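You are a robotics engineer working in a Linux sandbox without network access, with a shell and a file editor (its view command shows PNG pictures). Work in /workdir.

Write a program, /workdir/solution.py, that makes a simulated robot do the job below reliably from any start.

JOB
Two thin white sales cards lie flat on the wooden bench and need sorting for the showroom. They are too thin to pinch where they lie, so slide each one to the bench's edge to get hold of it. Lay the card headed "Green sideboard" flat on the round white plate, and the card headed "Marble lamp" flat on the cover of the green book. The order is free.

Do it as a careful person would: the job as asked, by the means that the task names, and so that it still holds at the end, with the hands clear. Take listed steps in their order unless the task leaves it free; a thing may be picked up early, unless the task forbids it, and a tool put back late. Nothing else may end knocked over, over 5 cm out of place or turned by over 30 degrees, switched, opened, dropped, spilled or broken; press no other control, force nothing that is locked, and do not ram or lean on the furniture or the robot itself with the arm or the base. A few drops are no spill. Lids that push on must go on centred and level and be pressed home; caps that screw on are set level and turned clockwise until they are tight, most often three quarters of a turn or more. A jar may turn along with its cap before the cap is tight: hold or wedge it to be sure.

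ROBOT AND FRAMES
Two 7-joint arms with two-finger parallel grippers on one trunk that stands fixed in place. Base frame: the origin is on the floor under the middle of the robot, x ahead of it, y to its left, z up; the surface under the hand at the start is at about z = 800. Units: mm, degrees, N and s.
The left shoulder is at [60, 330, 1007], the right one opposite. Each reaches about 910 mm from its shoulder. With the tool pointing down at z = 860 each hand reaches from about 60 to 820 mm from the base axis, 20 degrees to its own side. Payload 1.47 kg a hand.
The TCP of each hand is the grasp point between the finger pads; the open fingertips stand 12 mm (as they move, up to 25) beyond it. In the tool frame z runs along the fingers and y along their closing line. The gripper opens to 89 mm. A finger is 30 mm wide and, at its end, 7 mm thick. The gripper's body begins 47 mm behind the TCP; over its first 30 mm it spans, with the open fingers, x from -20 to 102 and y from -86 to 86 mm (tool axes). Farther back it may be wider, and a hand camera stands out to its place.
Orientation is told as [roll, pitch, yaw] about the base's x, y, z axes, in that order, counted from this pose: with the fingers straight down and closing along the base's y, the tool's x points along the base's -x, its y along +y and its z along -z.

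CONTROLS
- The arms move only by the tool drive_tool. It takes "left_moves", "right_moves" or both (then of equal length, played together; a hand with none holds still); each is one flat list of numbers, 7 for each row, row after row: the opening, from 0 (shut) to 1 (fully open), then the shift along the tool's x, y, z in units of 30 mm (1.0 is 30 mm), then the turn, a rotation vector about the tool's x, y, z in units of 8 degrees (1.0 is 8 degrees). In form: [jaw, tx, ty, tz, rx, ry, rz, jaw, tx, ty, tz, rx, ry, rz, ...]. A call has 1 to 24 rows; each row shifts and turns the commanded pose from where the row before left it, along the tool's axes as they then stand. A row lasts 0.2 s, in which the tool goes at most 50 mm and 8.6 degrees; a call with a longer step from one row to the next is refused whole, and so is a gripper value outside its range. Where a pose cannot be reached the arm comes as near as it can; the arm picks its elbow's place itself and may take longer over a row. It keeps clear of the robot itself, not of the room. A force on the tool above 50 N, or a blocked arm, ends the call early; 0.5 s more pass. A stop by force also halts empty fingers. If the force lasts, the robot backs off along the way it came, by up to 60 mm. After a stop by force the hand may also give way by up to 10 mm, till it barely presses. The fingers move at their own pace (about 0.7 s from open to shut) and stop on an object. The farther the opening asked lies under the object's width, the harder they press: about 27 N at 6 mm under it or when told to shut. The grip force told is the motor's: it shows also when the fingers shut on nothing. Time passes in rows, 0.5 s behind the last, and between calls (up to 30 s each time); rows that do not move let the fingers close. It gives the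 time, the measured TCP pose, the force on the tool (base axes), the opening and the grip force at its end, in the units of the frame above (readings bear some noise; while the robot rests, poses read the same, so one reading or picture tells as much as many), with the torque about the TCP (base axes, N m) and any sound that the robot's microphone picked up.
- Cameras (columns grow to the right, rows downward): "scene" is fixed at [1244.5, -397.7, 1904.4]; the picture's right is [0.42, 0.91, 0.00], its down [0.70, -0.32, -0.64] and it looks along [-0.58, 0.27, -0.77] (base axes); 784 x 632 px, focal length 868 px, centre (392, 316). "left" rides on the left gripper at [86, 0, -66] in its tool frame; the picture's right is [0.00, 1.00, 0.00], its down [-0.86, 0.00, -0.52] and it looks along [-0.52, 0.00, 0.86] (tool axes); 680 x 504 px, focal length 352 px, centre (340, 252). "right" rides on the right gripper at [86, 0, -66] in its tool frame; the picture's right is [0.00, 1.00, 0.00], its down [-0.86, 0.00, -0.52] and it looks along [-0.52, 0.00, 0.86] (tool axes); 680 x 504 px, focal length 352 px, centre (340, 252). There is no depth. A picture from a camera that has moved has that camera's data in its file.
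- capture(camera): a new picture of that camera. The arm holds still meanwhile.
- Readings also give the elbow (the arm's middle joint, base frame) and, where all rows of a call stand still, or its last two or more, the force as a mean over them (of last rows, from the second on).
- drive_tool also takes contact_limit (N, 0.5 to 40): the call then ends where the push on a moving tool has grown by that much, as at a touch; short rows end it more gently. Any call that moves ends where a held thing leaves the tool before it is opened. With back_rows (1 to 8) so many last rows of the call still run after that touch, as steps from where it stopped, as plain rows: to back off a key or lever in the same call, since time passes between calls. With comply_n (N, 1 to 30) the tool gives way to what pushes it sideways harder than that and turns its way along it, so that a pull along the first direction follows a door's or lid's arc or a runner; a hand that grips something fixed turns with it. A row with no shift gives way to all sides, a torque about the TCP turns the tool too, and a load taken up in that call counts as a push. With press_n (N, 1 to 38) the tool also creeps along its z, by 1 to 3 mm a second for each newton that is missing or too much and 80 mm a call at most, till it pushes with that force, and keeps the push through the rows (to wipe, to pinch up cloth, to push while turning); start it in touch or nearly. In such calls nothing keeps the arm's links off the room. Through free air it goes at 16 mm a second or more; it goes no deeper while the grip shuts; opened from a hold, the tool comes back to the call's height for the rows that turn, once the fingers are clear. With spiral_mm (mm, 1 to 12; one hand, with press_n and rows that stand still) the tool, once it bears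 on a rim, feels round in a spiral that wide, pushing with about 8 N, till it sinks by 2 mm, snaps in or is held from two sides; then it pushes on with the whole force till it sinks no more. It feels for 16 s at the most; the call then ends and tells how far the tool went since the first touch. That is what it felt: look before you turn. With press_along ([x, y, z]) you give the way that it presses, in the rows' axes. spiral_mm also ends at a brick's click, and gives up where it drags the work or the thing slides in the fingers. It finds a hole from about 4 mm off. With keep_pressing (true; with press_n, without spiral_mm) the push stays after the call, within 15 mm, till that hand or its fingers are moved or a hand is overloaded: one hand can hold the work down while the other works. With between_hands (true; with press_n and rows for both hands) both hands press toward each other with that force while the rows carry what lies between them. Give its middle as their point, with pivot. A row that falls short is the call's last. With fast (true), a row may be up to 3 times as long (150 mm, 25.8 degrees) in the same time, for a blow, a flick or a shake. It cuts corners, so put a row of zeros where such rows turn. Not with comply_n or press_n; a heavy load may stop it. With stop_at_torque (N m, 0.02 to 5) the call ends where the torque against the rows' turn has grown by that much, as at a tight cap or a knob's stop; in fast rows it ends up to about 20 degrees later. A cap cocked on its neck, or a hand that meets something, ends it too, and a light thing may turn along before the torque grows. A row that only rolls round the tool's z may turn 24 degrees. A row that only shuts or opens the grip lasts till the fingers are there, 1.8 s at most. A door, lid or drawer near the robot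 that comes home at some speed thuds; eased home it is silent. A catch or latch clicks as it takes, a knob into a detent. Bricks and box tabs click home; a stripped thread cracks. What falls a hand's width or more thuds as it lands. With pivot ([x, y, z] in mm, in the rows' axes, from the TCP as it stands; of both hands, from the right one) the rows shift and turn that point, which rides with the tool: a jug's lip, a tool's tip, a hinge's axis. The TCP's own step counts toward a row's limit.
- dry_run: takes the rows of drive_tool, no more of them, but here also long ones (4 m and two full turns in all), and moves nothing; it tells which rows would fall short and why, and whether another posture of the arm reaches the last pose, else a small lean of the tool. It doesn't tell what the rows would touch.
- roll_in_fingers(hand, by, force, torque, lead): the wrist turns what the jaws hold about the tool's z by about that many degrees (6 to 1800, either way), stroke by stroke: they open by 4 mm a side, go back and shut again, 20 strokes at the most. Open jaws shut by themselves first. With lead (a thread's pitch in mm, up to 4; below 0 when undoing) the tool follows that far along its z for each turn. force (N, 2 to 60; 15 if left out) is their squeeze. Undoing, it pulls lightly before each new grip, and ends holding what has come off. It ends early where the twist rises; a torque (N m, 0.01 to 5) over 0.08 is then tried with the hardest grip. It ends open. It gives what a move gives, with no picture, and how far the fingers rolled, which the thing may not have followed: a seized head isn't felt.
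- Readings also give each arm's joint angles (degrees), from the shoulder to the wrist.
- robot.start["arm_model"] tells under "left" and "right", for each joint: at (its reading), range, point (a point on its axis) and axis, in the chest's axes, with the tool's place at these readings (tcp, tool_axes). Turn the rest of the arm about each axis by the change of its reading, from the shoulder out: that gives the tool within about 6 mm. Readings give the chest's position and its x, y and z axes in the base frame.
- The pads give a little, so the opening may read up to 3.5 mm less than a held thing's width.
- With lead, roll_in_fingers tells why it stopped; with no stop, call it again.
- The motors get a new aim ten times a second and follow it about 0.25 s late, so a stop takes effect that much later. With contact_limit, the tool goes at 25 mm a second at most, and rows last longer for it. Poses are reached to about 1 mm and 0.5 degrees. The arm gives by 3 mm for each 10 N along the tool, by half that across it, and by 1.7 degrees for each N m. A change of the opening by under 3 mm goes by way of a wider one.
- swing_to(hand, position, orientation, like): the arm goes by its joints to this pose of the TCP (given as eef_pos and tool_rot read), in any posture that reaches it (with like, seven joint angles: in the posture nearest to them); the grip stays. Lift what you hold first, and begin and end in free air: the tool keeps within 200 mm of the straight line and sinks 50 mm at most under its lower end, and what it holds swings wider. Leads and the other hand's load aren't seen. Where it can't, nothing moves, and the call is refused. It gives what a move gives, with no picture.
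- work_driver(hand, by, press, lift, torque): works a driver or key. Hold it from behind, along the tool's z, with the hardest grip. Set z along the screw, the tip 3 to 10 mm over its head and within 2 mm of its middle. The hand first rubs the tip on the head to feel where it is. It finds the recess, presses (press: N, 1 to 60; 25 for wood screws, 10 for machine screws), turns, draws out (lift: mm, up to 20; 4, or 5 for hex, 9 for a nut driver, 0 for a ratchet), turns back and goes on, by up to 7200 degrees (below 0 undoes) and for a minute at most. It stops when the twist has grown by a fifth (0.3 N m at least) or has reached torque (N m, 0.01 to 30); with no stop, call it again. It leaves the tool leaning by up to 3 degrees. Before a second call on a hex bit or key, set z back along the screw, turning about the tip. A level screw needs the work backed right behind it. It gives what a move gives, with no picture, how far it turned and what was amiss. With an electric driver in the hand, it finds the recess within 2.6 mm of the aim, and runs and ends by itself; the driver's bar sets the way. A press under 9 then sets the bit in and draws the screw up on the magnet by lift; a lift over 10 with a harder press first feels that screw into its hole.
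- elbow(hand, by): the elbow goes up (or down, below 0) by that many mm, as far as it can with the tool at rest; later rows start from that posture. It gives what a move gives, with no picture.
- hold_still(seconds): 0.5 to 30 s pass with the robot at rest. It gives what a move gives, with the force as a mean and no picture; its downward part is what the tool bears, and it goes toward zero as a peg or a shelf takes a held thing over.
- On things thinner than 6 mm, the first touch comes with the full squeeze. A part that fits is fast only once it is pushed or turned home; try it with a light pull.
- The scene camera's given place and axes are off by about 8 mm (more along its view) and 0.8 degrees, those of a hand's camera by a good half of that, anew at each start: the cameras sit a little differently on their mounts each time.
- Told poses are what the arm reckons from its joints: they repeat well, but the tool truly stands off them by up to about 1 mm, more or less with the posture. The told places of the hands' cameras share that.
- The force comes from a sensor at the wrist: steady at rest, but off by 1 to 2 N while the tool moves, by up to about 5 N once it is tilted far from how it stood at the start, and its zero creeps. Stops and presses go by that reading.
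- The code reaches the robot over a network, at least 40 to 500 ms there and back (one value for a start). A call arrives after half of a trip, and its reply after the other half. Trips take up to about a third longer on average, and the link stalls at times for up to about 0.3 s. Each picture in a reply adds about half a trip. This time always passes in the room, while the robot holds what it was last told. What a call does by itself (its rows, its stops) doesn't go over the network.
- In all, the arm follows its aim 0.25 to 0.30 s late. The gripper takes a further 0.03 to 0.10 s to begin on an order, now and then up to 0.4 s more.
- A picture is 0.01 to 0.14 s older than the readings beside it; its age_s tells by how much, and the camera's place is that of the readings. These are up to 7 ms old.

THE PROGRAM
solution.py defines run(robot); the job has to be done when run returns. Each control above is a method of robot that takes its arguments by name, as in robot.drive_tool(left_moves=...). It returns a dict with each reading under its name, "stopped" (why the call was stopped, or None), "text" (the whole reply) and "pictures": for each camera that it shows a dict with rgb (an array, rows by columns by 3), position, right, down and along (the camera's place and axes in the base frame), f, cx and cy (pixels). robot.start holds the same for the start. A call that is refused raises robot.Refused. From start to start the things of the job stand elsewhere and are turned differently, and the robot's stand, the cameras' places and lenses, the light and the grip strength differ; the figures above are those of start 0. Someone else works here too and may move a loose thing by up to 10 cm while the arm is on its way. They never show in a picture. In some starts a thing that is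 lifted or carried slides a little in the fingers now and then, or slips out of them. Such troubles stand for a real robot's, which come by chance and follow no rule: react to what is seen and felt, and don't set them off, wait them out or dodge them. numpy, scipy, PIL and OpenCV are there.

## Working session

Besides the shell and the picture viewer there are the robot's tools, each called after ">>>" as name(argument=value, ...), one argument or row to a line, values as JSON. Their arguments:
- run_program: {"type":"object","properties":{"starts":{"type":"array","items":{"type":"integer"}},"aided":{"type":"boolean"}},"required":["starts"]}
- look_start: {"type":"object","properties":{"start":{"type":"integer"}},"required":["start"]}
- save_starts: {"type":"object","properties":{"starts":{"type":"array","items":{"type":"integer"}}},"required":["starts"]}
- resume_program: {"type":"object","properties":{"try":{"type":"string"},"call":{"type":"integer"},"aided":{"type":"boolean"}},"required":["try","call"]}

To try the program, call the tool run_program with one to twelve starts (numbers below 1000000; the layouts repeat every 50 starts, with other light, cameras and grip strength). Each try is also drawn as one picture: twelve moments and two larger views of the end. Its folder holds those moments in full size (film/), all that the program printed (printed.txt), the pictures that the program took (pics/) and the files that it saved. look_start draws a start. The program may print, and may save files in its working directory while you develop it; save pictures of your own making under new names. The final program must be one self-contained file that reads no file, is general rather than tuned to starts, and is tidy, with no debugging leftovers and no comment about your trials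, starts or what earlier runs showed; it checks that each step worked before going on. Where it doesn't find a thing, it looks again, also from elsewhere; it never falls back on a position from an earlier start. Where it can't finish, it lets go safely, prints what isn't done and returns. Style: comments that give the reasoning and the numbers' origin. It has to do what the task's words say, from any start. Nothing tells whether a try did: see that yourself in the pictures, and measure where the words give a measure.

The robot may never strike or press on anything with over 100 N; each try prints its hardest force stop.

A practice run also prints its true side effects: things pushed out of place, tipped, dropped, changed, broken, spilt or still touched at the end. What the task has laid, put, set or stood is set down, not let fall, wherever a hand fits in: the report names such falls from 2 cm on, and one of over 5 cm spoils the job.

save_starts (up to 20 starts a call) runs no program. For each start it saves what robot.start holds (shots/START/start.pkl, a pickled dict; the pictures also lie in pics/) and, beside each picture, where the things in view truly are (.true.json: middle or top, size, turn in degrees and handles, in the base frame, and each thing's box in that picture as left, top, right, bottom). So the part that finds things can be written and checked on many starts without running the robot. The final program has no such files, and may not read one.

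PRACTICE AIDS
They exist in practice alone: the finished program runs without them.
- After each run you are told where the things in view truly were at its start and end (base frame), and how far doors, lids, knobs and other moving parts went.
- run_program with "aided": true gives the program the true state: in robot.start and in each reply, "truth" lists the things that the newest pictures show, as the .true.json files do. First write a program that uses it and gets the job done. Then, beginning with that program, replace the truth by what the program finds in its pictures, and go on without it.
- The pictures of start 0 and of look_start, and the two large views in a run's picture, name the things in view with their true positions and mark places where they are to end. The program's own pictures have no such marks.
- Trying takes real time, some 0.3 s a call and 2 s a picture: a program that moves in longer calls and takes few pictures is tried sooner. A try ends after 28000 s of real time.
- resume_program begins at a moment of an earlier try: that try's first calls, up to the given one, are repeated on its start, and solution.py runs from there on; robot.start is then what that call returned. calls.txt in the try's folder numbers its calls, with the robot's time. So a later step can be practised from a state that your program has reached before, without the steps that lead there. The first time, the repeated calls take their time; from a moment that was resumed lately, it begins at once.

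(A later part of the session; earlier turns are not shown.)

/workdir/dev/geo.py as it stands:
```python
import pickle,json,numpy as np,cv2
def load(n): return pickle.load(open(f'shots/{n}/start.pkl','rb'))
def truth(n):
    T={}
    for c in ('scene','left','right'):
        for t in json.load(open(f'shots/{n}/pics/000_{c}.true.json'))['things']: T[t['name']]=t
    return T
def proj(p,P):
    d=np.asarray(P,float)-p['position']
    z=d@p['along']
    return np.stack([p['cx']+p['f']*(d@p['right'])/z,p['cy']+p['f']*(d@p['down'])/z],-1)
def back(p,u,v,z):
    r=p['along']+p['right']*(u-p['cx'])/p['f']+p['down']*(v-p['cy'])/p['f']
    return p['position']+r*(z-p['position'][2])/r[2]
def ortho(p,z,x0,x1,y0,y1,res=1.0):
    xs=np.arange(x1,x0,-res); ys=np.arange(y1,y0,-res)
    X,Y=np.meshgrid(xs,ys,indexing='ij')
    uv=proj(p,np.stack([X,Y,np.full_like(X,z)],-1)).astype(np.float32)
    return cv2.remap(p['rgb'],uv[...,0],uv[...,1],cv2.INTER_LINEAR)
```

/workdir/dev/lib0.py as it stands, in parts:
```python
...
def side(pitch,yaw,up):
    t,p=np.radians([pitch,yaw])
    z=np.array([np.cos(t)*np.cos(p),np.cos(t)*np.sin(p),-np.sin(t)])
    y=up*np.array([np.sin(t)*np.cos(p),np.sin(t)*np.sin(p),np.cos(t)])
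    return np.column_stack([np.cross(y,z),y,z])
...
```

>>> run_program(
  starts=[1],
  aided=true,
)

```text
start 1: the program ran to its end; ended at 96 s after 90 calls; force stops 0; side effects: none; picture: runs/008_start1/film.png
truly, at the start (base frame, mm): sideboard sales card middle [375.0, 145.0, 800.0], turned -99.0 degrees; side plate middle [615.0, 140.0, 810.0], turned 115.0 degrees; lamp sales card middle [396.0, -95.0, 800.0], turned 29.0 degrees; dark linen book middle [639.0, -156.0, 814.0], turned 48.0 degrees; right cabinet door middle [856.0, -115.0, 1000.0], turned to 0.0 degrees (shut 0.0, open 100.0); kitchen scale tare button middle [629.0, -465.0, 819.0], slid to -0.0 (shut 0.0, open 2.0)
truly, at the end (base frame, mm): sideboard sales card middle [622.0, 134.0, 810.0], turned -90.0 degrees; side plate middle [615.0, 140.0, 810.0], turned 115.0 degrees; lamp sales card middle [642.0, -156.0, 828.0], turned 30.0 degrees; dark linen book middle [639.0, -156.0, 814.0], turned 48.0 degrees
truly, parts that move: right cabinet door turns from 0 (shut) to 100 (open) degrees: 0 at the start, 0 to 0 on the way, 0 at the end; kitchen scale tare button slides from 0 (shut) to 2 (open) mm: -0 at the start, -0 to -0 on the way, -0 at the end; left cabinet door turns from 0 (shut) to 100 (open) degrees: 0 at the start, 0 to 0 on the way, 0 at the end; ink pad lid turns from 0 (shut) to 175 (open) degrees: -0 at the start, -0 to -0 on the way, -0 at the end
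165, -90, 80, -99] 
   truth right {'name': 'sideboard sales card', 'centre': [622.0, 134.0, 810.0], 'size': [127.0, 76.0, 0.0], 'yaw': -90.0, 'tilt': 3, 'foot_top_z': [806.0, 814.0]}
   truth right {'name': 'lamp sales card', 'centre': [351.0, -102.0, 841.0], 'size': [127.0, 76.0, 0.0], 'yaw': 29.0, 'tilt': 10, 'foot_top_z': [828.0, 854.0]}
== lamp [351.0, -101.0, 841.0] 29.0 10 [828.0, 854.0]
in hand [-3.5  0.2 55.8]
th0 19 L 105.72849170184375 far 130.22849170184375 near -18.961116972712432
  t=80.3 right [590.8, -160.9, 904.2] [-70.6, 0.0, 89.7] F=[0.0, -0.1, -0.5] w=0.5 g=23.0 q=[52, 9, -28, 137, -144, 38, -107] 
  t=81.5 left [409.8, 44.3, 1100.6] [0.1, 0.1, 0.0] F=[0.2, 0.0, 0.1] w=88.8 g=0.1 q=[-61, 18, 111, 100, -16, 87, -127] 
== lamp [643.0, -158.0, 886.0] 30.0 20 [861.0, 911.0]
   truth right {'name': 'sideboard sales card', 'centre': [622.0, 134.0, 810.0], 'size': [127.0, 76.0, 0.0], 'yaw': -90.0, 'tilt': 3, 'foot_top_z': [806.0, 814.0]}
   truth right {'name': 'lamp sales card', 'centre': [643.0, -158.0, 885.0], 'size': [127.0, 76.0, 0.0], 'yaw': 30.0, 'tilt': 20, 'foot_top_z': [860.0, 910.0]}
  t=83.8 right [589.9, -159.3, 871.0] [-71.1, 0.0, 90.3] F=[0.1, -0.3, -1.0] w=0.5 g=23.1 q=[55, 15, -30, 137, -147, 41, -100] 
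== lamp [643.0, -156.0, 853.0] 31.0 19 [828.0, 877.0]
  t=85.0 right [589.8, -159.3, 871.1] [-71.1, 0.0, 89.9] F=[0.2, -0.2, -0.7] w=22.0 g=0.1 q=[55, 15, -30, 137, -146, 41, -100] 
== lamp [642.0, -156.0, 847.0] 30.0 15 [828.0, 866.0]
  t=88.0 right [571.5, -158.8, 861.4] [-39.9, 0.2, 89.8] F=[0.4, -0.2, -0.3] w=22.0 g=0.1 q=[62, 17, -51, 131, -87, -2, -165] 
== lamp [642.0, -156.0, 838.0] 30.0 9 [828.0, 848.0]
   truth right {'name': 'sideboard sales card', 'centre': [622.0, 134.0, 810.0], 'size': [127.0, 76.0, 0.0], 'yaw': -90.0, 'tilt': 3, 'foot_top_z': [806.0, 814.0]}
   truth right {'name': 'lamp sales card', 'centre': [642.0, -156.0, 838.0], 'size': [127.0, 76.0, 0.0], 'yaw': 30.0, 'tilt': 8, 'foot_top_z': [828.0, 848.0]}
  t=90.0 right [548.9, -159.9, 861.0] [-40.0, 0.0, 90.3] F=[0.3, -0.2, -0.6] w=22.0 g=0.0 q=[67, 14, -54, 133, -96, 0, -156] 
== lamp [642.0, -156.0, 828.0] 30.0 0 [828.0, 828.0]
  t=92.2 right [541.9, -159.2, 941.2] [-40.1, -0.1, 90.0] F=[0.3, -0.1, -0.7] w=22.0 g=0.1 q=[96, 40, -96, 122, -114, -34, -124] 
== lamp [642.0, -156.0, 828.0] 30.0 0 [828.0, 828.0]
goal [ 639. -156.]
  t=95.5 right [379.8, -199.5, 1100.2] [-0.1, 0.0, 0.1] F=[0.1, -0.1, -0.1] w=88.8 g=0.1 q=[88, 35, -103, 93, -146, -95, -15]
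```

```bash
cd /workdir; grep -v truth $(ls -d runs/* | tail -1)/printed.txt | cut -c1-200 | head -52
```

```text
  t=1.0 right [379.9, -129.9, 1099.7] [0.0, -0.2, -0.1] F=[0.3, -0.3, 0.0] w=88.8 g=0.0 q=[84, -27, -40, 114, -17, 88, -131] 
== sideboard [375.0, 145.0, 800.0] -99.0 0 [800.0, 800.0]
  t=3.1 left [386.6, 145.9, 849.8] [0.2, 0.4, 0.0] F=[0.3, 0.5, 0.3] w=0.0 g=22.7 q=[63, -8, -34, 146, -7, 42, -145] 
== sideboard [375.0, 145.0, 800.0] -99.0 0 [800.0, 800.0]
  t=4.0 left [386.8, 144.1, 840.4] [0.0, -0.2, 0.0] F=[0.1, -0.1, 0.5] w=0.0 g=22.7 q=[64, -7, -34, 147, -6, 39, -146] 
  t=5.7 left [387.0, 144.3, 824.2] [0.0, -0.2, 0.0] F=[0.1, 0.2, 0.8] w=0.0 g=22.7 q=[64, -4, -34, 147, -4, 36, -147] stopped in row 6 (left hand): the force on the tool changed by as much as was aske
== sideboard [375.0, 145.0, 800.0] -99.0 0 [800.0, 800.0]
need [-44.   2.] over 36.46574547266988
  t=10.0 left [348.9, 144.2, 824.0] [-0.6, -0.7, 0.2] F=[4.7, -0.5, 11.3] w=0.0 g=22.3 q=[62, -11, -31, 154, -10, 35, -140] 
== sideboard [338.0, 144.0, 800.0] -99.0 0 [800.0, 800.0]
need [-7.  3.] over 36.46574547266988
  t=12.1 left [342.3, 145.8, 824.2] [-0.7, -0.8, 0.1] F=[4.7, -1.7, 11.3] w=0.0 g=21.3 q=[62, -12, -30, 156, -11, 35, -139] 
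== sideboard [332.0, 146.0, 800.0] -99.0 0 [800.0, 800.0]
need [-1.  1.] over 36.46574547266988
  t=13.4 left [337.3, 149.3, 831.9] [-0.1, -0.2, 0.0] F=[-0.2, 0.2, 0.1] w=0.0 g=23.0 q=[61, -15, -30, 156, -12, 38, -138] 
  t=14.6 left [342.0, 146.1, 929.5] [-0.8, -0.8, 0.0] F=[0.4, 0.0, 0.2] w=0.0 g=22.6 q=[60, -27, -25, 147, -13, 57, -136] 
== sideboard [328.0, 148.0, 800.0] -99.0 0 [800.0, 800.0]
  t=18.6 left [259.6, 103.4, 930.4] [82.2, -0.1, -90.1] F=[-0.7, 3.3, 0.9] w=22.0 g=0.1 q=[71, -18, 30, 169, -74, 80, -118] 
  t=19.6 left [249.4, 104.1, 874.2] [81.8, -0.1, -89.9] F=[-1.1, 3.1, 1.3] w=22.0 g=0.0 q=[69, 2, 33, 165, -77, 86, -103] 
  t=20.9 left [249.4, 104.3, 803.5] [82.3, 0.3, -89.8] F=[-0.9, 2.9, 0.7] w=22.0 g=0.0 q=[72, 26, 26, 158, -83, 93, -88] 
== sideboard [328.0, 148.0, 800.0] -99.0 0 [800.0, 800.0]
  t=24.6 left [296.5, 104.3, 803.1] [81.6, 0.0, -90.1] F=[-2.2, 2.7, 1.2] w=22.0 g=0.0 q=[67, 24, 20, 160, -94, 90, -89] stopped in row 15 (left hand): the force on the tool changed by as much as was 
tip x 320.7615676841685 edge 320
  t=25.4 left [294.5, 103.9, 805.5] [82.2, -0.1, -90.2] F=[-0.7, 3.1, 0.8] w=22.0 g=0.0 q=[67, 24, 21, 160, -94, 90, -89] 
== sideboard [328.0, 148.0, 800.0] -99.0 0 [800.0, 800.0]
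  t=27.2 left [295.2, 103.9, 807.1] [82.8, 0.5, -90.2] F=[-0.6, 3.0, 4.8] w=0.8 g=23.6 q=[68, 24, 21, 159, -93, 91, -89] 
== sideboard [328.0, 148.0, 804.0] -99.0 7 [800.0, 809.0]
  t=28.9 left [295.3, 104.8, 850.9] [81.5, -0.6, -89.7] F=[-1.2, 2.8, 1.0] w=0.5 g=23.2 q=[66, 8, 23, 164, -90, 85, -97] 
== sideboard [328.0, 149.0, 846.0] -99.0 8 [838.0, 854.0]
in hand [44.1  0.5 33.2]
th0 30 L 56.453580149811614 far 80.95358014981161 near -14.765745472669892
  t=32.3 left [592.9, 94.7, 884.8] [59.8, 0.1, -90.3] F=[-0.4, 2.3, 1.1] w=0.5 g=23.2 q=[32, 14, -4, 127, -124, 29, -126] 
  t=33.3 right [385.2, -60.1, 1100.3] [-0.1, -0.1, -0.1] F=[0.2, -0.4, 0.0] w=88.8 g=0.1 q=[88, -15, -42, 106, -10, 85, -132] 
== sideboard [622.0, 139.0, 869.0] -98.0 30 [845.0, 893.0]
  t=35.5 left [593.0, 95.6, 851.2] [59.9, 0.0, -89.8] F=[-0.4, 2.7, 1.1] w=0.5 g=23.3 q=[32, 19, -4, 126, -128, 32, -120] 
== sideboard [622.0, 140.0, 835.0] -98.0 30 [812.0, 859.0]
  t=36.8 left [593.2, 96.2, 851.4] [59.9, 0.0, -90.3] F=[-0.4, 2.6, 1.6] w=22.0 g=0.0 q=[32, 19, -4, 126, -129, 31, -120] 
== sideboard [620.0, 139.0, 829.0] -98.0 28 [810.0, 849.0]
  t=38.8 left [574.9, 96.0, 842.9] [40.2, 0.1, -89.6] F=[0.3, 1.5, 0.8] w=22.0 g=0.0 q=[30, 17, -7, 125, -89, 14, -161] 
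== sideboard [622.0, 134.0, 810.0] -90.0 3 [806.0, 814.0]
  t=40.8 left [551.8, 95.9, 843.2] [40.3, 0.1, -90.2] F=[0.6, 2.3, 1.5] w=21.5 g=0.1 q=[31, 14, -6, 129, -92, 14, -158] 
== sideboard [622.0, 134.0, 810.0] -90.0 3 [806.0, 814.0]
  t=44.3 left [546.0, 96.4, 923.8] [40.3, -0.7, -89.6] F=[0.1, 2.2, 0.7] w=22.0 g=0.1 q=[-54, 39, 93, 132, -94, 53, -176] 
== sideboard [622.0, 134.0, 810.0] -90.0 3 [806.0, 814.0]
goal [615. 140.]
  t=47.8 left [381.3, 199.7, 1101.7] [0.4, 0.5, -0.5] F=[0.5, -0.1, -0.3] w=88.8 g=0.1 q=[-84, 45, 134, 116, -31, 98, -126] 
  t=48.8 left [380.8, 129.6, 1100.3] [0.4, 0.1, 0.1] F=[0.3, 0.1, 0.4] w=88.8 g=0.0 q=[-77, 36, 130, 112, -27, 93, -122] 
== lamp [396.0, -95.0, 800.0] 29.0 0 [800.0, 800.0]
  t=51.0 right [407.9, -95.2, 849.6] [-0.2, 0.1, 0.0] F=[0.3, -0.1, -0.4] w=0.0 g=23.1 q=[86, 2, -52, 137, 2, 42, -147] 
== lamp [396.0, -95.0, 800.0] 29.0 0 [800.0, 800.0]
  t=51.8 right [407.8, -94.8, 840.1] [0.3, 0.0, 0.0] F=[-0.4, -0.2, 0.3] w=0.0 g=22.1 q=[86, 3, -52, 138, 4, 40, -149] 
  t=53.6 right [408.0, -94.5, 824.9] [0.4, -0.1, 0.0] F=[0.1, -0.3, 0.0] w=0.0 g=22.4 q=[84, 6, -50, 138, 8, 38, -152] stopped in row 6 (right hand): the force on the tool changed by as much as was as
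```

View /workdir/runs/008_start1/film.png

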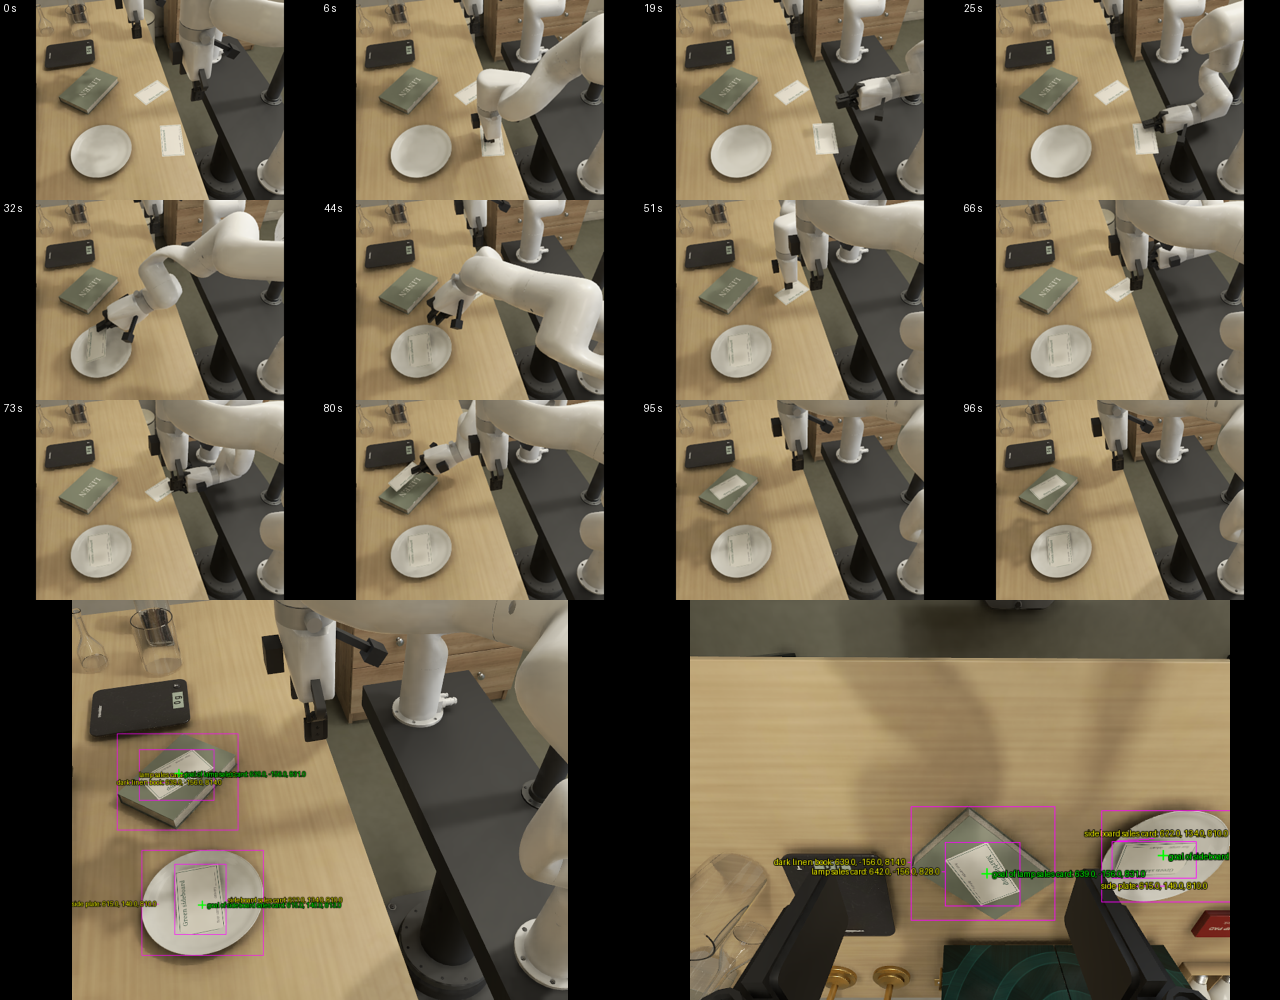

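```bash
cd /workdir; ls runs/008_start1/pics | grep png | tr '\n' ' '; cat > dev/sheet.py <<'E'
import sys,cv2,numpy as np,glob
def sheet(files,out,cols=3,w=540):
    ims=[]
    for f in files:
        im=cv2.imread(f); im=cv2.resize(im,(w,int(w*504/680)),interpolation=cv2.INTER_AREA)
        cv2.putText(im,'/'.join(f.split('/')[-3::2])[:-4],(5,18),0,0.55,(0,0,255),2); ims.append(im)
    while len(ims)%cols: ims.append(np.zeros_like(ims[0]))
    cv2.imwrite(out,np.vstack([np.hstack(ims[i:i+cols]) for i in range(0,len(ims),cols)]))
if __name__=='__main__':
    d=sys.argv[1]
    sheet([glob.glob(f'{d}/pics/{int(n):03d}_*.png')[0] for n in sys.argv[2:]],'dev/a.jpg')
E
```

```text
000_left.png 000_right.png 000_scene.png 002_left.png 004_left.png 008_left.png 010_left.png 013_left.png 016_left.png 021_left.png 022_right.png 026_left.png 027_right.png 029_right.png 031_left.png 032_right.png 033_right.png 037_right.png 038_left.png 040_right.png 042_right.png 045_right.png 046_left.png 048_right.png 051_right.png 054_right.png 057_right.png 060_right.png 063_right.png 065_right.png 068_right.png 073_right.png 074_left.png 078_right.png 079_left.png 081_left.png 083_right.png 084_left.png 085_left.png 089_left.png 090_right.png 092_left.png 094_left.png 097_left.png 098_right.png 100_left.png 102_left.png 
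```

```bash
cd /workdir; python3 dev/sheet.py runs/008_start1 4 13 16 22 26 32 37 38 51; cat > dev/kin.py <<'E'
import numpy as np,pickle
from scipy.spatial.transform import Rotation as Rot
import sys; sys.path.insert(0,'dev')
from lib0 import *
S=pickle.load(open('shots/0/start.pkl','rb'))
class Arm:
    def __init__(s,h):
        m=S['arm_model'][h]; s.at=np.array(m['at']); s.pt=np.array(m['point'])+[0,0,1007]; s.ax=np.array(m['axis']); s.ax/=np.linalg.norm(s.ax,axis=1)[:,None]
        s.tcp=np.array(m['tcp'])+[0,0,1007]; s.R=np.array(m['tool_axes']).T; s.rng=np.array(m['range'])
    def fk(s,q):
        R=np.eye(3);t=np.zeros(3);P=[];A=[]
        for i in range(7):
            P.append(R@s.pt[i]+t);A.append(R@s.ax[i])
            r=Rot.from_rotvec(s.ax[i]*np.radians(q[i]-s.at[i])).as_matrix()
            t=t+R@(s.pt[i]-r@s.pt[i]);R=R@r
        p=R@s.tcp+t;P=np.array(P);A=np.array(A)
        J=np.vstack([np.cross(A,p-P).T/300,A.T])
        return p,R@s.R,J,P
    def step(s,q,P,R,it=30):
        q=np.array(q,float)
        for _ in range(it):
            p,r,J,_=s.fk(q)
            e=np.r_[(P-p)/300,Rot.from_matrix(R@r.T).as_rotvec()]
            if np.linalg.norm(e)<1e-4: break
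            d=J.T@np.linalg.solve(J@J.T+1e-4*np.eye(6),e)
            d*=min(1,0.2/np.abs(d).max())
            q+=np.degrees(d)
        return q
    def path(s,q,P,R,n=20):
        p,r,_,_=s.fk(q); rv=Rot.from_matrix(R@r.T).as_rotvec()
        for i in range(1,n+1): q=s.step(q,p+(np.array(P)-p)*i/n,Rot.from_rotvec(rv*i/n).as_matrix()@r)
        return q
if __name__=='__main__':
    a=Arm('left')
    q=np.array([60,-27,-25,147,-13,57,-136.])
    for P,R,real in [([260,104,930],side(8,0,1),[71,-18,30,169,-74,80,-118]),([249,104,803],side(8,0,1),[72,26,26,158,-83,93,-88]),([295,104,805],side(8,0,1),[67,24,21,160,-94,90,-89]),([295,104,851],side(8,0,1),[66,8,23,164,-90,85,-97]),([593,95,885],side(30,0,1),[32,14,-4,127,-124,29,-126]),([575,96,843],side(50,0,1),[30,17,-7,125,-89,14,-161])]:
        q=a.path(q,P,R); pts=a.fk(q)[3]; print(q.round(),real,'elbow',pts[3].round(),'wrist',pts[4].round(), 'real', a.fk(real)[3][3].round(),a.fk(real)[3][4].round())
E
python3 dev/kin.py
```

```text
[  72.  -18.   29.  169.  -74.   80. -118.] [71, -18, 30, 169, -74, 80, -118] elbow [  22.  365. 1300.] wrist [  25.  140. 1031.] real [  20.  366. 1300.] [  23.  139. 1032.]
[ 72.  26.  27. 158. -84.  93. -87.] [72, 26, 26, 158, -83, 93, -88] elbow [  90.  161. 1250.] wrist [ 15. 100. 913.] real [  91.  160. 1250.] [ 18. 100. 911.]
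[ 67.  24.  21. 159. -94.  90. -89.] [67, 24, 21, 160, -94, 90, -89] elbow [ 106.  173. 1256.] wrist [ 61. 103. 915.] real [ 107.  172. 1255.] [ 60. 107. 913.]
[ 66.   9.  23. 164. -90.  85. -98.] [66, 8, 23, 164, -90, 85, -97] elbow [  79.  236. 1289.] wrist [ 61. 114. 960.] real [  77.  241. 1290.] [ 62. 112. 964.]
[  34.   14.   -6.  127. -124.   29. -126.] [32, 14, -4, 127, -124, 29, -126] elbow [ 164.  266. 1278.] wrist [ 410.  140. 1062.] real [ 165.  269. 1279.] [ 410.  142. 1061.]
[  31.   17.   -8.  125.  -88.   13. -162.] [30, 17, -7, 125, -89, 14, -161] elbow [ 182.  266. 1271.] wrist [ 434.  168. 1047.] real [ 181.  268. 1272.] [ 434.  167. 1051.]
```

View /workdir/dev/a.jpg

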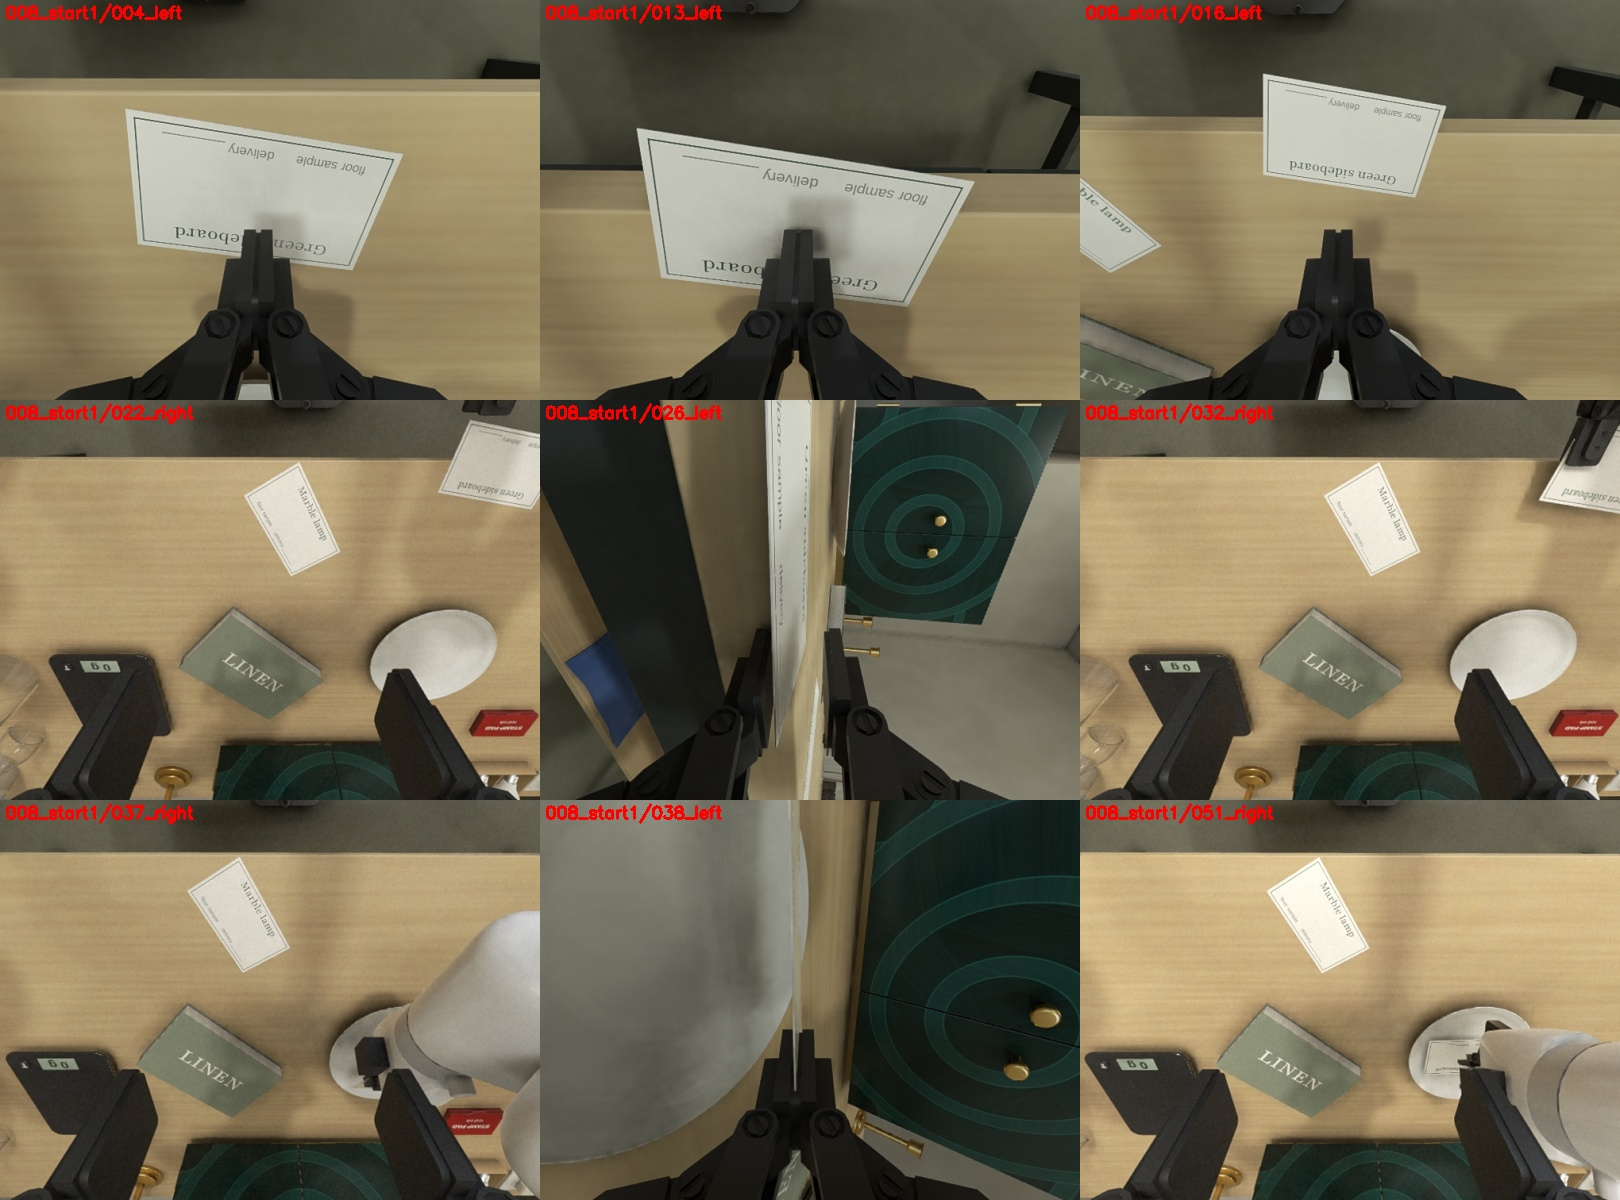

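```bash
cd /workdir; cat > dev/k2.py <<'E'
import sys; sys.path.insert(0,'dev')
from kin import *
def aim(pitch,yaw):
    t,p=np.radians([pitch,yaw])
    z=np.array([np.cos(t)*np.cos(p),np.cos(t)*np.sin(p),-np.sin(t)])
    x=np.array([np.sin(t)*np.cos(p),np.sin(t)*np.sin(p),np.cos(t)])
    return np.column_stack([x,np.cross(z,x),z])
if __name__=='__main__':
  a=Arm('left')
  def pr(tag,q):
    p=a.fk(q)[3]; print(f'{tag:26s}',q.round().astype(int),'elb',p[3].round(),'wr',p[4].round())
  for q0 in ([20,-20,-30,100,-10,85,20],[-10,-10,0,100,0,85,0],[45,-20,-20,110,-10,85,40]):
    qh=a.step(q0,np.array([380,230,1100.]),aim(72,0),100); pr('home',qh)
    q=a.path(qh,[420,150,830],aim(90,0)); pr('touch',q)
    for edge in (270,370):
        q1=a.path(q,[edge+22,105,825],aim(90,0)); pr('edge',q1)
        q1=a.path(q1,[edge+22,105,930],aim(90,0))
        R=side(8,0,-1)
        q1=a.path(q1,[edge-30,105,930],R); pr('turned',q1)
        q1=a.path(q1,[edge-75,105,875],R)
        q1=a.path(q1,[edge-75,105,803],R); pr('prepinch',q1)
        q1=a.path(q1,[edge-27,105,803],R)
        q1=a.path(q1,[edge-27,105,860],R)
        for G in ([edge+250,50],[edge+440,100],[edge+300,420]):
          for psi in (-40,0,40):
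            f=np.array([np.cos(np.radians(psi)),np.sin(np.radians(psi))])
            q2=a.path(q1,[*(G-f*50),870],side(22,psi,-1)); 
            q3=a.path(q2,[*(G-f*80),845],side(50,psi,-1)); 
            if q0[0]==20: print(G,psi,q2.round().astype(int),a.fk(q2)[3][4].round(),q3.round().astype(int),a.fk(q3)[3][3].round())
E
python3 dev/k2.py
```

```text
home                       [ 30 -42  -6 136 -12  70  28] elb [ -74.  414. 1259.] wr [ 240.  266. 1314.]
touch                      [ 36   0  -9 142   0  38  26] elb [ 109.  305. 1300.] wr [ 352.  184. 1077.]
edge                       [ 43 -13   1 157   0  36  44] elb [  48.  341. 1304.] wr [ 237.  158. 1072.]
turned                     [ 52 -26  55 169 -63  72  58] elb [ -34.  382. 1284.] wr [   5.  145. 1028.]
prepinch                   [ 60  37  48 154 -77 108  97] elb [ 128.  132. 1219.] wr [-39.  96. 912.]
[520, 50] -40 [   7    2   19  150 -199   41   99] [ 320.  202. 1032.] [   9    4   26  139 -224    3  129] [ 123.  297. 1296.]
[520, 50] 0 [  18    9   32  145 -117   56   61] [ 266.   87. 1024.] [ 12   4  29 142 -87  27  29] [ 120.  292. 1296.]
[520, 50] 40 [ 31  36  35 110 -80  94  54] [ 295.  -80. 1020.] [ 16  29  43 113 -65  72  44] [ 219.  246. 1244.]
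[710, 100] -40 [  -3   27   17  116 -226   33  112] [ 498.  240. 1028.] [   2   25   18  117 -287    8  175] [ 228.  308. 1251.]
[710, 100] 0 [   7   26   21  119 -137   42   56] [ 455.  142. 1021.] [  3  25  19 116 -88  20   9] [ 229.  303. 1251.]
[710, 100] 40 [ 22  47  26  90 -93  81  40] [ 473.  -23. 1008.] [  9  45  37  89 -74  69  26] [ 287.  260. 1186.]
[570, 420] -40 [ -54   15   17  135 -273   61  123] [ 348.  552. 1021.] [ -46    8   17  136 -296   39  148] [ 133.  384. 1290.]
[570, 420] 0 [ -19   -1    3  154 -203   42  101] [ 319.  406. 1032.] [ -14    0    7  144 -229    6  134] [ 111.  336. 1300.]
[570, 420] 40 [  -3    4   12  149 -118   53   64] [ 354.  283. 1026.] [ -8   0   7 146 -89  24  30] [ 112.  331. 1300.]
edge                       [ 40   1  -5 142   0  37  34] elb [ 107.  297. 1299.] wr [ 329.  147. 1072.]
turned                     [ 44 -18  33 168 -95  68  64] elb [   6.  343. 1299.] wr [ 105.  138. 1032.]
prepinch                   [ 52  28  35 159 -96  98  91] elb [ 145.  174. 1246.] wr [ 61. 104. 913.]
[620, 50] -40 [  14   15    7  132 -209   37  105] [ 415.  197. 1031.] [   7   17   23  126 -255    2  153] [ 188.  293. 1273.]
[620, 50] 0 [  24   18   15  130 -126   48   59] [ 365.   89. 1023.] [ 18  16  14 127 -87  23  20] [ 180.  277. 1274.]
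[620, 50] 40 [ 35  41  21  96 -83  85  45] [ 388.  -75. 1013.] [ 22  36  30  98 -65  68  34] [ 245.  227. 1216.]
[810, 100] -40 [   5   41    8   93 -238   29  128] [ 583.  229. 1018.] [  19   39   -6   94 -295   22  188] [ 274.  263. 1202.]
[810, 100] 0 [  15   40    7   95 -135   30   53] [ 554.  146. 1018.] [  7  39  13  96 -71  18 -12] [ 280.  289. 1203.]
[810, 100] 40 [ 27  61  16  62 -90  73  27] [563. -19. 994.] [ 17  60  29  59 -70  69  11] [ 317.  223. 1113.]
[670, 420] -40 [ -13   27  -19  118 -263   67  130] [ 442.  548. 1016.] [  -2   23  -25  117 -288   47  153] [ 218.  356. 1258.]
[670, 420] 0 [  -1   14  -11  135 -199   38  103] [ 419.  402. 1031.] [ -11   15    8  125 -240    1  146] [ 186.  348. 1276.]
[670, 420] 40 [   8   18   -2  129 -116   48   59] [ 450.  287. 1023.] [  0  15  -1 127 -80  24  21] [ 187.  330. 1276.]
home                       [  0 -44  14 136   6  69  11] elb [-106.  318. 1254.] wr [ 233.  244. 1312.]
touch                      [ -2   1  29 142   0  38  27] elb [ 110.  307. 1300.] wr [ 352.  184. 1077.]
edge                       [ 10 -16  36 157  16  37  33] elb [  15.  306. 1300.] wr [ 228.  146. 1072.]
turned                     [ 35 -60  83 174 -30  45  34] elb [-175.  430. 1159.] wr [1.000e+00 1.680e+02 1.006e+03]
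prepinch                   [ 13 -58 122 162 -17  43  52] elb [-208.  347. 1136.] wr [-41. 152. 897.]
edge                       [  2   1  32 142  -1  37  35] elb [ 109.  300. 1299.] wr [ 330.  148. 1072.]
turned                     [  0 -62  78 170 -73  21  59] elb [-193.  280. 1156.] wr [ 105.  144. 1029.]
prepinch                   [-11 -63 117 163 -55  27  76] elb [-198.  234. 1121.] wr [ 61. 124. 910.]
home                       [ 45 -44 -15 135 -21  73  36] elb [ -49.  456. 1254.] wr [ 245.  274. 1316.]
touch                      [ 54   1 -28 142   0  38  26] elb [ 109.  304. 1300.] wr [ 352.  184. 1077.]
edge                       [ 60 -14 -17 157  -7  36  49] elb [  63.  356. 1303.] wr [ 242.  162. 1072.]
turned                     [ 72 -18  34 169 -68  81  62] elb [  17.  367. 1299.] wr [   5.  141. 1031.]
prepinch                   [ 77  29  33 155 -73  97  94] elb [  72.  148. 1242.] wr [-39.  99. 912.]
edge                       [ 58   1 -24 142   1  37  34] elb [ 106.  296. 1299.] wr [ 329.  147. 1072.]
turned                     [ 64 -16  13 169 -97  74  64] elb [  36.  351. 1303.] wr [ 105.  138. 1032.]
prepinch                   [ 70  24  18 159 -93  89  92] elb [ 100.  170. 1255.] wr [ 61. 103. 913.]
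```

```bash
cd /workdir
python3 - <<'E'
import sys; sys.path.insert(0,'dev')
from geo import *
rows=[];cards=[]
for n in range(20):
    s=load(n);T=truth(n)
    for c in ('left','right'):
        p=s['pictures'][c]; im=cv2.GaussianBlur(p['rgb'].astype(np.float32),(0,0),1.2)+4
        L=np.log(im); F=np.dstack([L[...,0]-L[...,2],L[...,1]-(L[...,0]+L[...,2])/2,L.mean(2)])
        def samp(P):
            uv=proj(p,P).round().astype(int); ok=(uv[:,0]>0)&(uv[:,0]<680)&(uv[:,1]>0)&(uv[:,1]<310)|((abs(uv[:,0]-340)<120)&(uv[:,1]>0)&(uv[:,1]<500))
            return F[uv[ok,1],uv[ok,0]]
        g=np.random.default_rng(0)
        w=samp(np.c_[g.uniform(380,600,3000),g.uniform(-500,500,3000),np.full(3000,800)]); w0=np.median(w,0)
        out={'wood0':w0,'wood':np.percentile(w[w[:,0]>w0[0]-.15]-w0,[3,97],axis=0)}
        for k,nm,z,hs in (('card','lamp sales card',800,(55,12)),('card2','sideboard sales card',800,(55,12)),('plate','side plate',812,(62,62)),('book','dark linen book',828,(88,58))):
            t=T[nm];a=np.radians(t['yaw']);q=g.uniform(-1,1,(500,2))*hs
            P=np.c_[t['centre'][0]+q[:,0]*np.cos(a)-q[:,1]*np.sin(a),t['centre'][1]+q[:,0]*np.sin(a)+q[:,1]*np.cos(a),np.full(500,z)]
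            v=samp(P)
            if len(v)>150: out[k]=np.percentile(v-w0,[15,85],axis=0)
        rows.append(out)
        for nm in ('lamp sales card','sideboard sales card'):
            t=T[nm];a=np.radians(t['yaw'])
            U,V=np.meshgrid(np.arange(-70,70,.4),np.arange(44,-44,-.4))
            P=np.stack([t['centre'][0]+U*np.cos(a)-V*np.sin(a),t['centre'][1]+U*np.sin(a)+V*np.cos(a),U*0+800],-1)
            uv=proj(p,P).astype(np.float32)
            if uv.min()>0 and uv[...,0].max()<680: cards.append(cv2.remap(p['rgb'],uv[...,0],uv[...,1],cv2.INTER_CUBIC))
np.set_printoptions(precision=2,suppress=True)
print('wood0',np.min([r['wood0'] for r in rows],0),np.max([r['wood0'] for r in rows],0))
for k in ('wood','card','card2','plate','book'):
    A=np.array([r[k] for r in rows if k in r]); print(k,len(A),'lo',A[:,0].min(0),'med',np.median(A.mean(1),0),'hi',A[:,1].max(0))
cv2.imwrite('dev/a.jpg',np.vstack([np.hstack(cards[i*4:i*4+4]) for i in range(3)])[:,:,::-1])
E
```

```text
wood0 [0.4  0.07 4.84] [0.64 0.13 5.08]
wood 40 lo [-0.06 -0.02 -0.56] med [ 0.01  0.   -0.12] hi [0.07 0.02 0.16]
card 28 lo [-0.39 -0.07  0.16] med [-0.36 -0.06  0.37] hi [-0.32 -0.05  0.43]
card2 32 lo [-0.38 -0.07  0.16] med [-0.36 -0.06  0.39] hi [-0.32 -0.05  0.52]
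plate 22 lo [-0.38 -0.07  0.07] med [-0.35 -0.06  0.22] hi [-0.33 -0.04  0.32]
book 26 lo [-0.32 -0.02 -0.64] med [-0.27  0.03 -0.36] hi [-0.22  0.05 -0.03]
```

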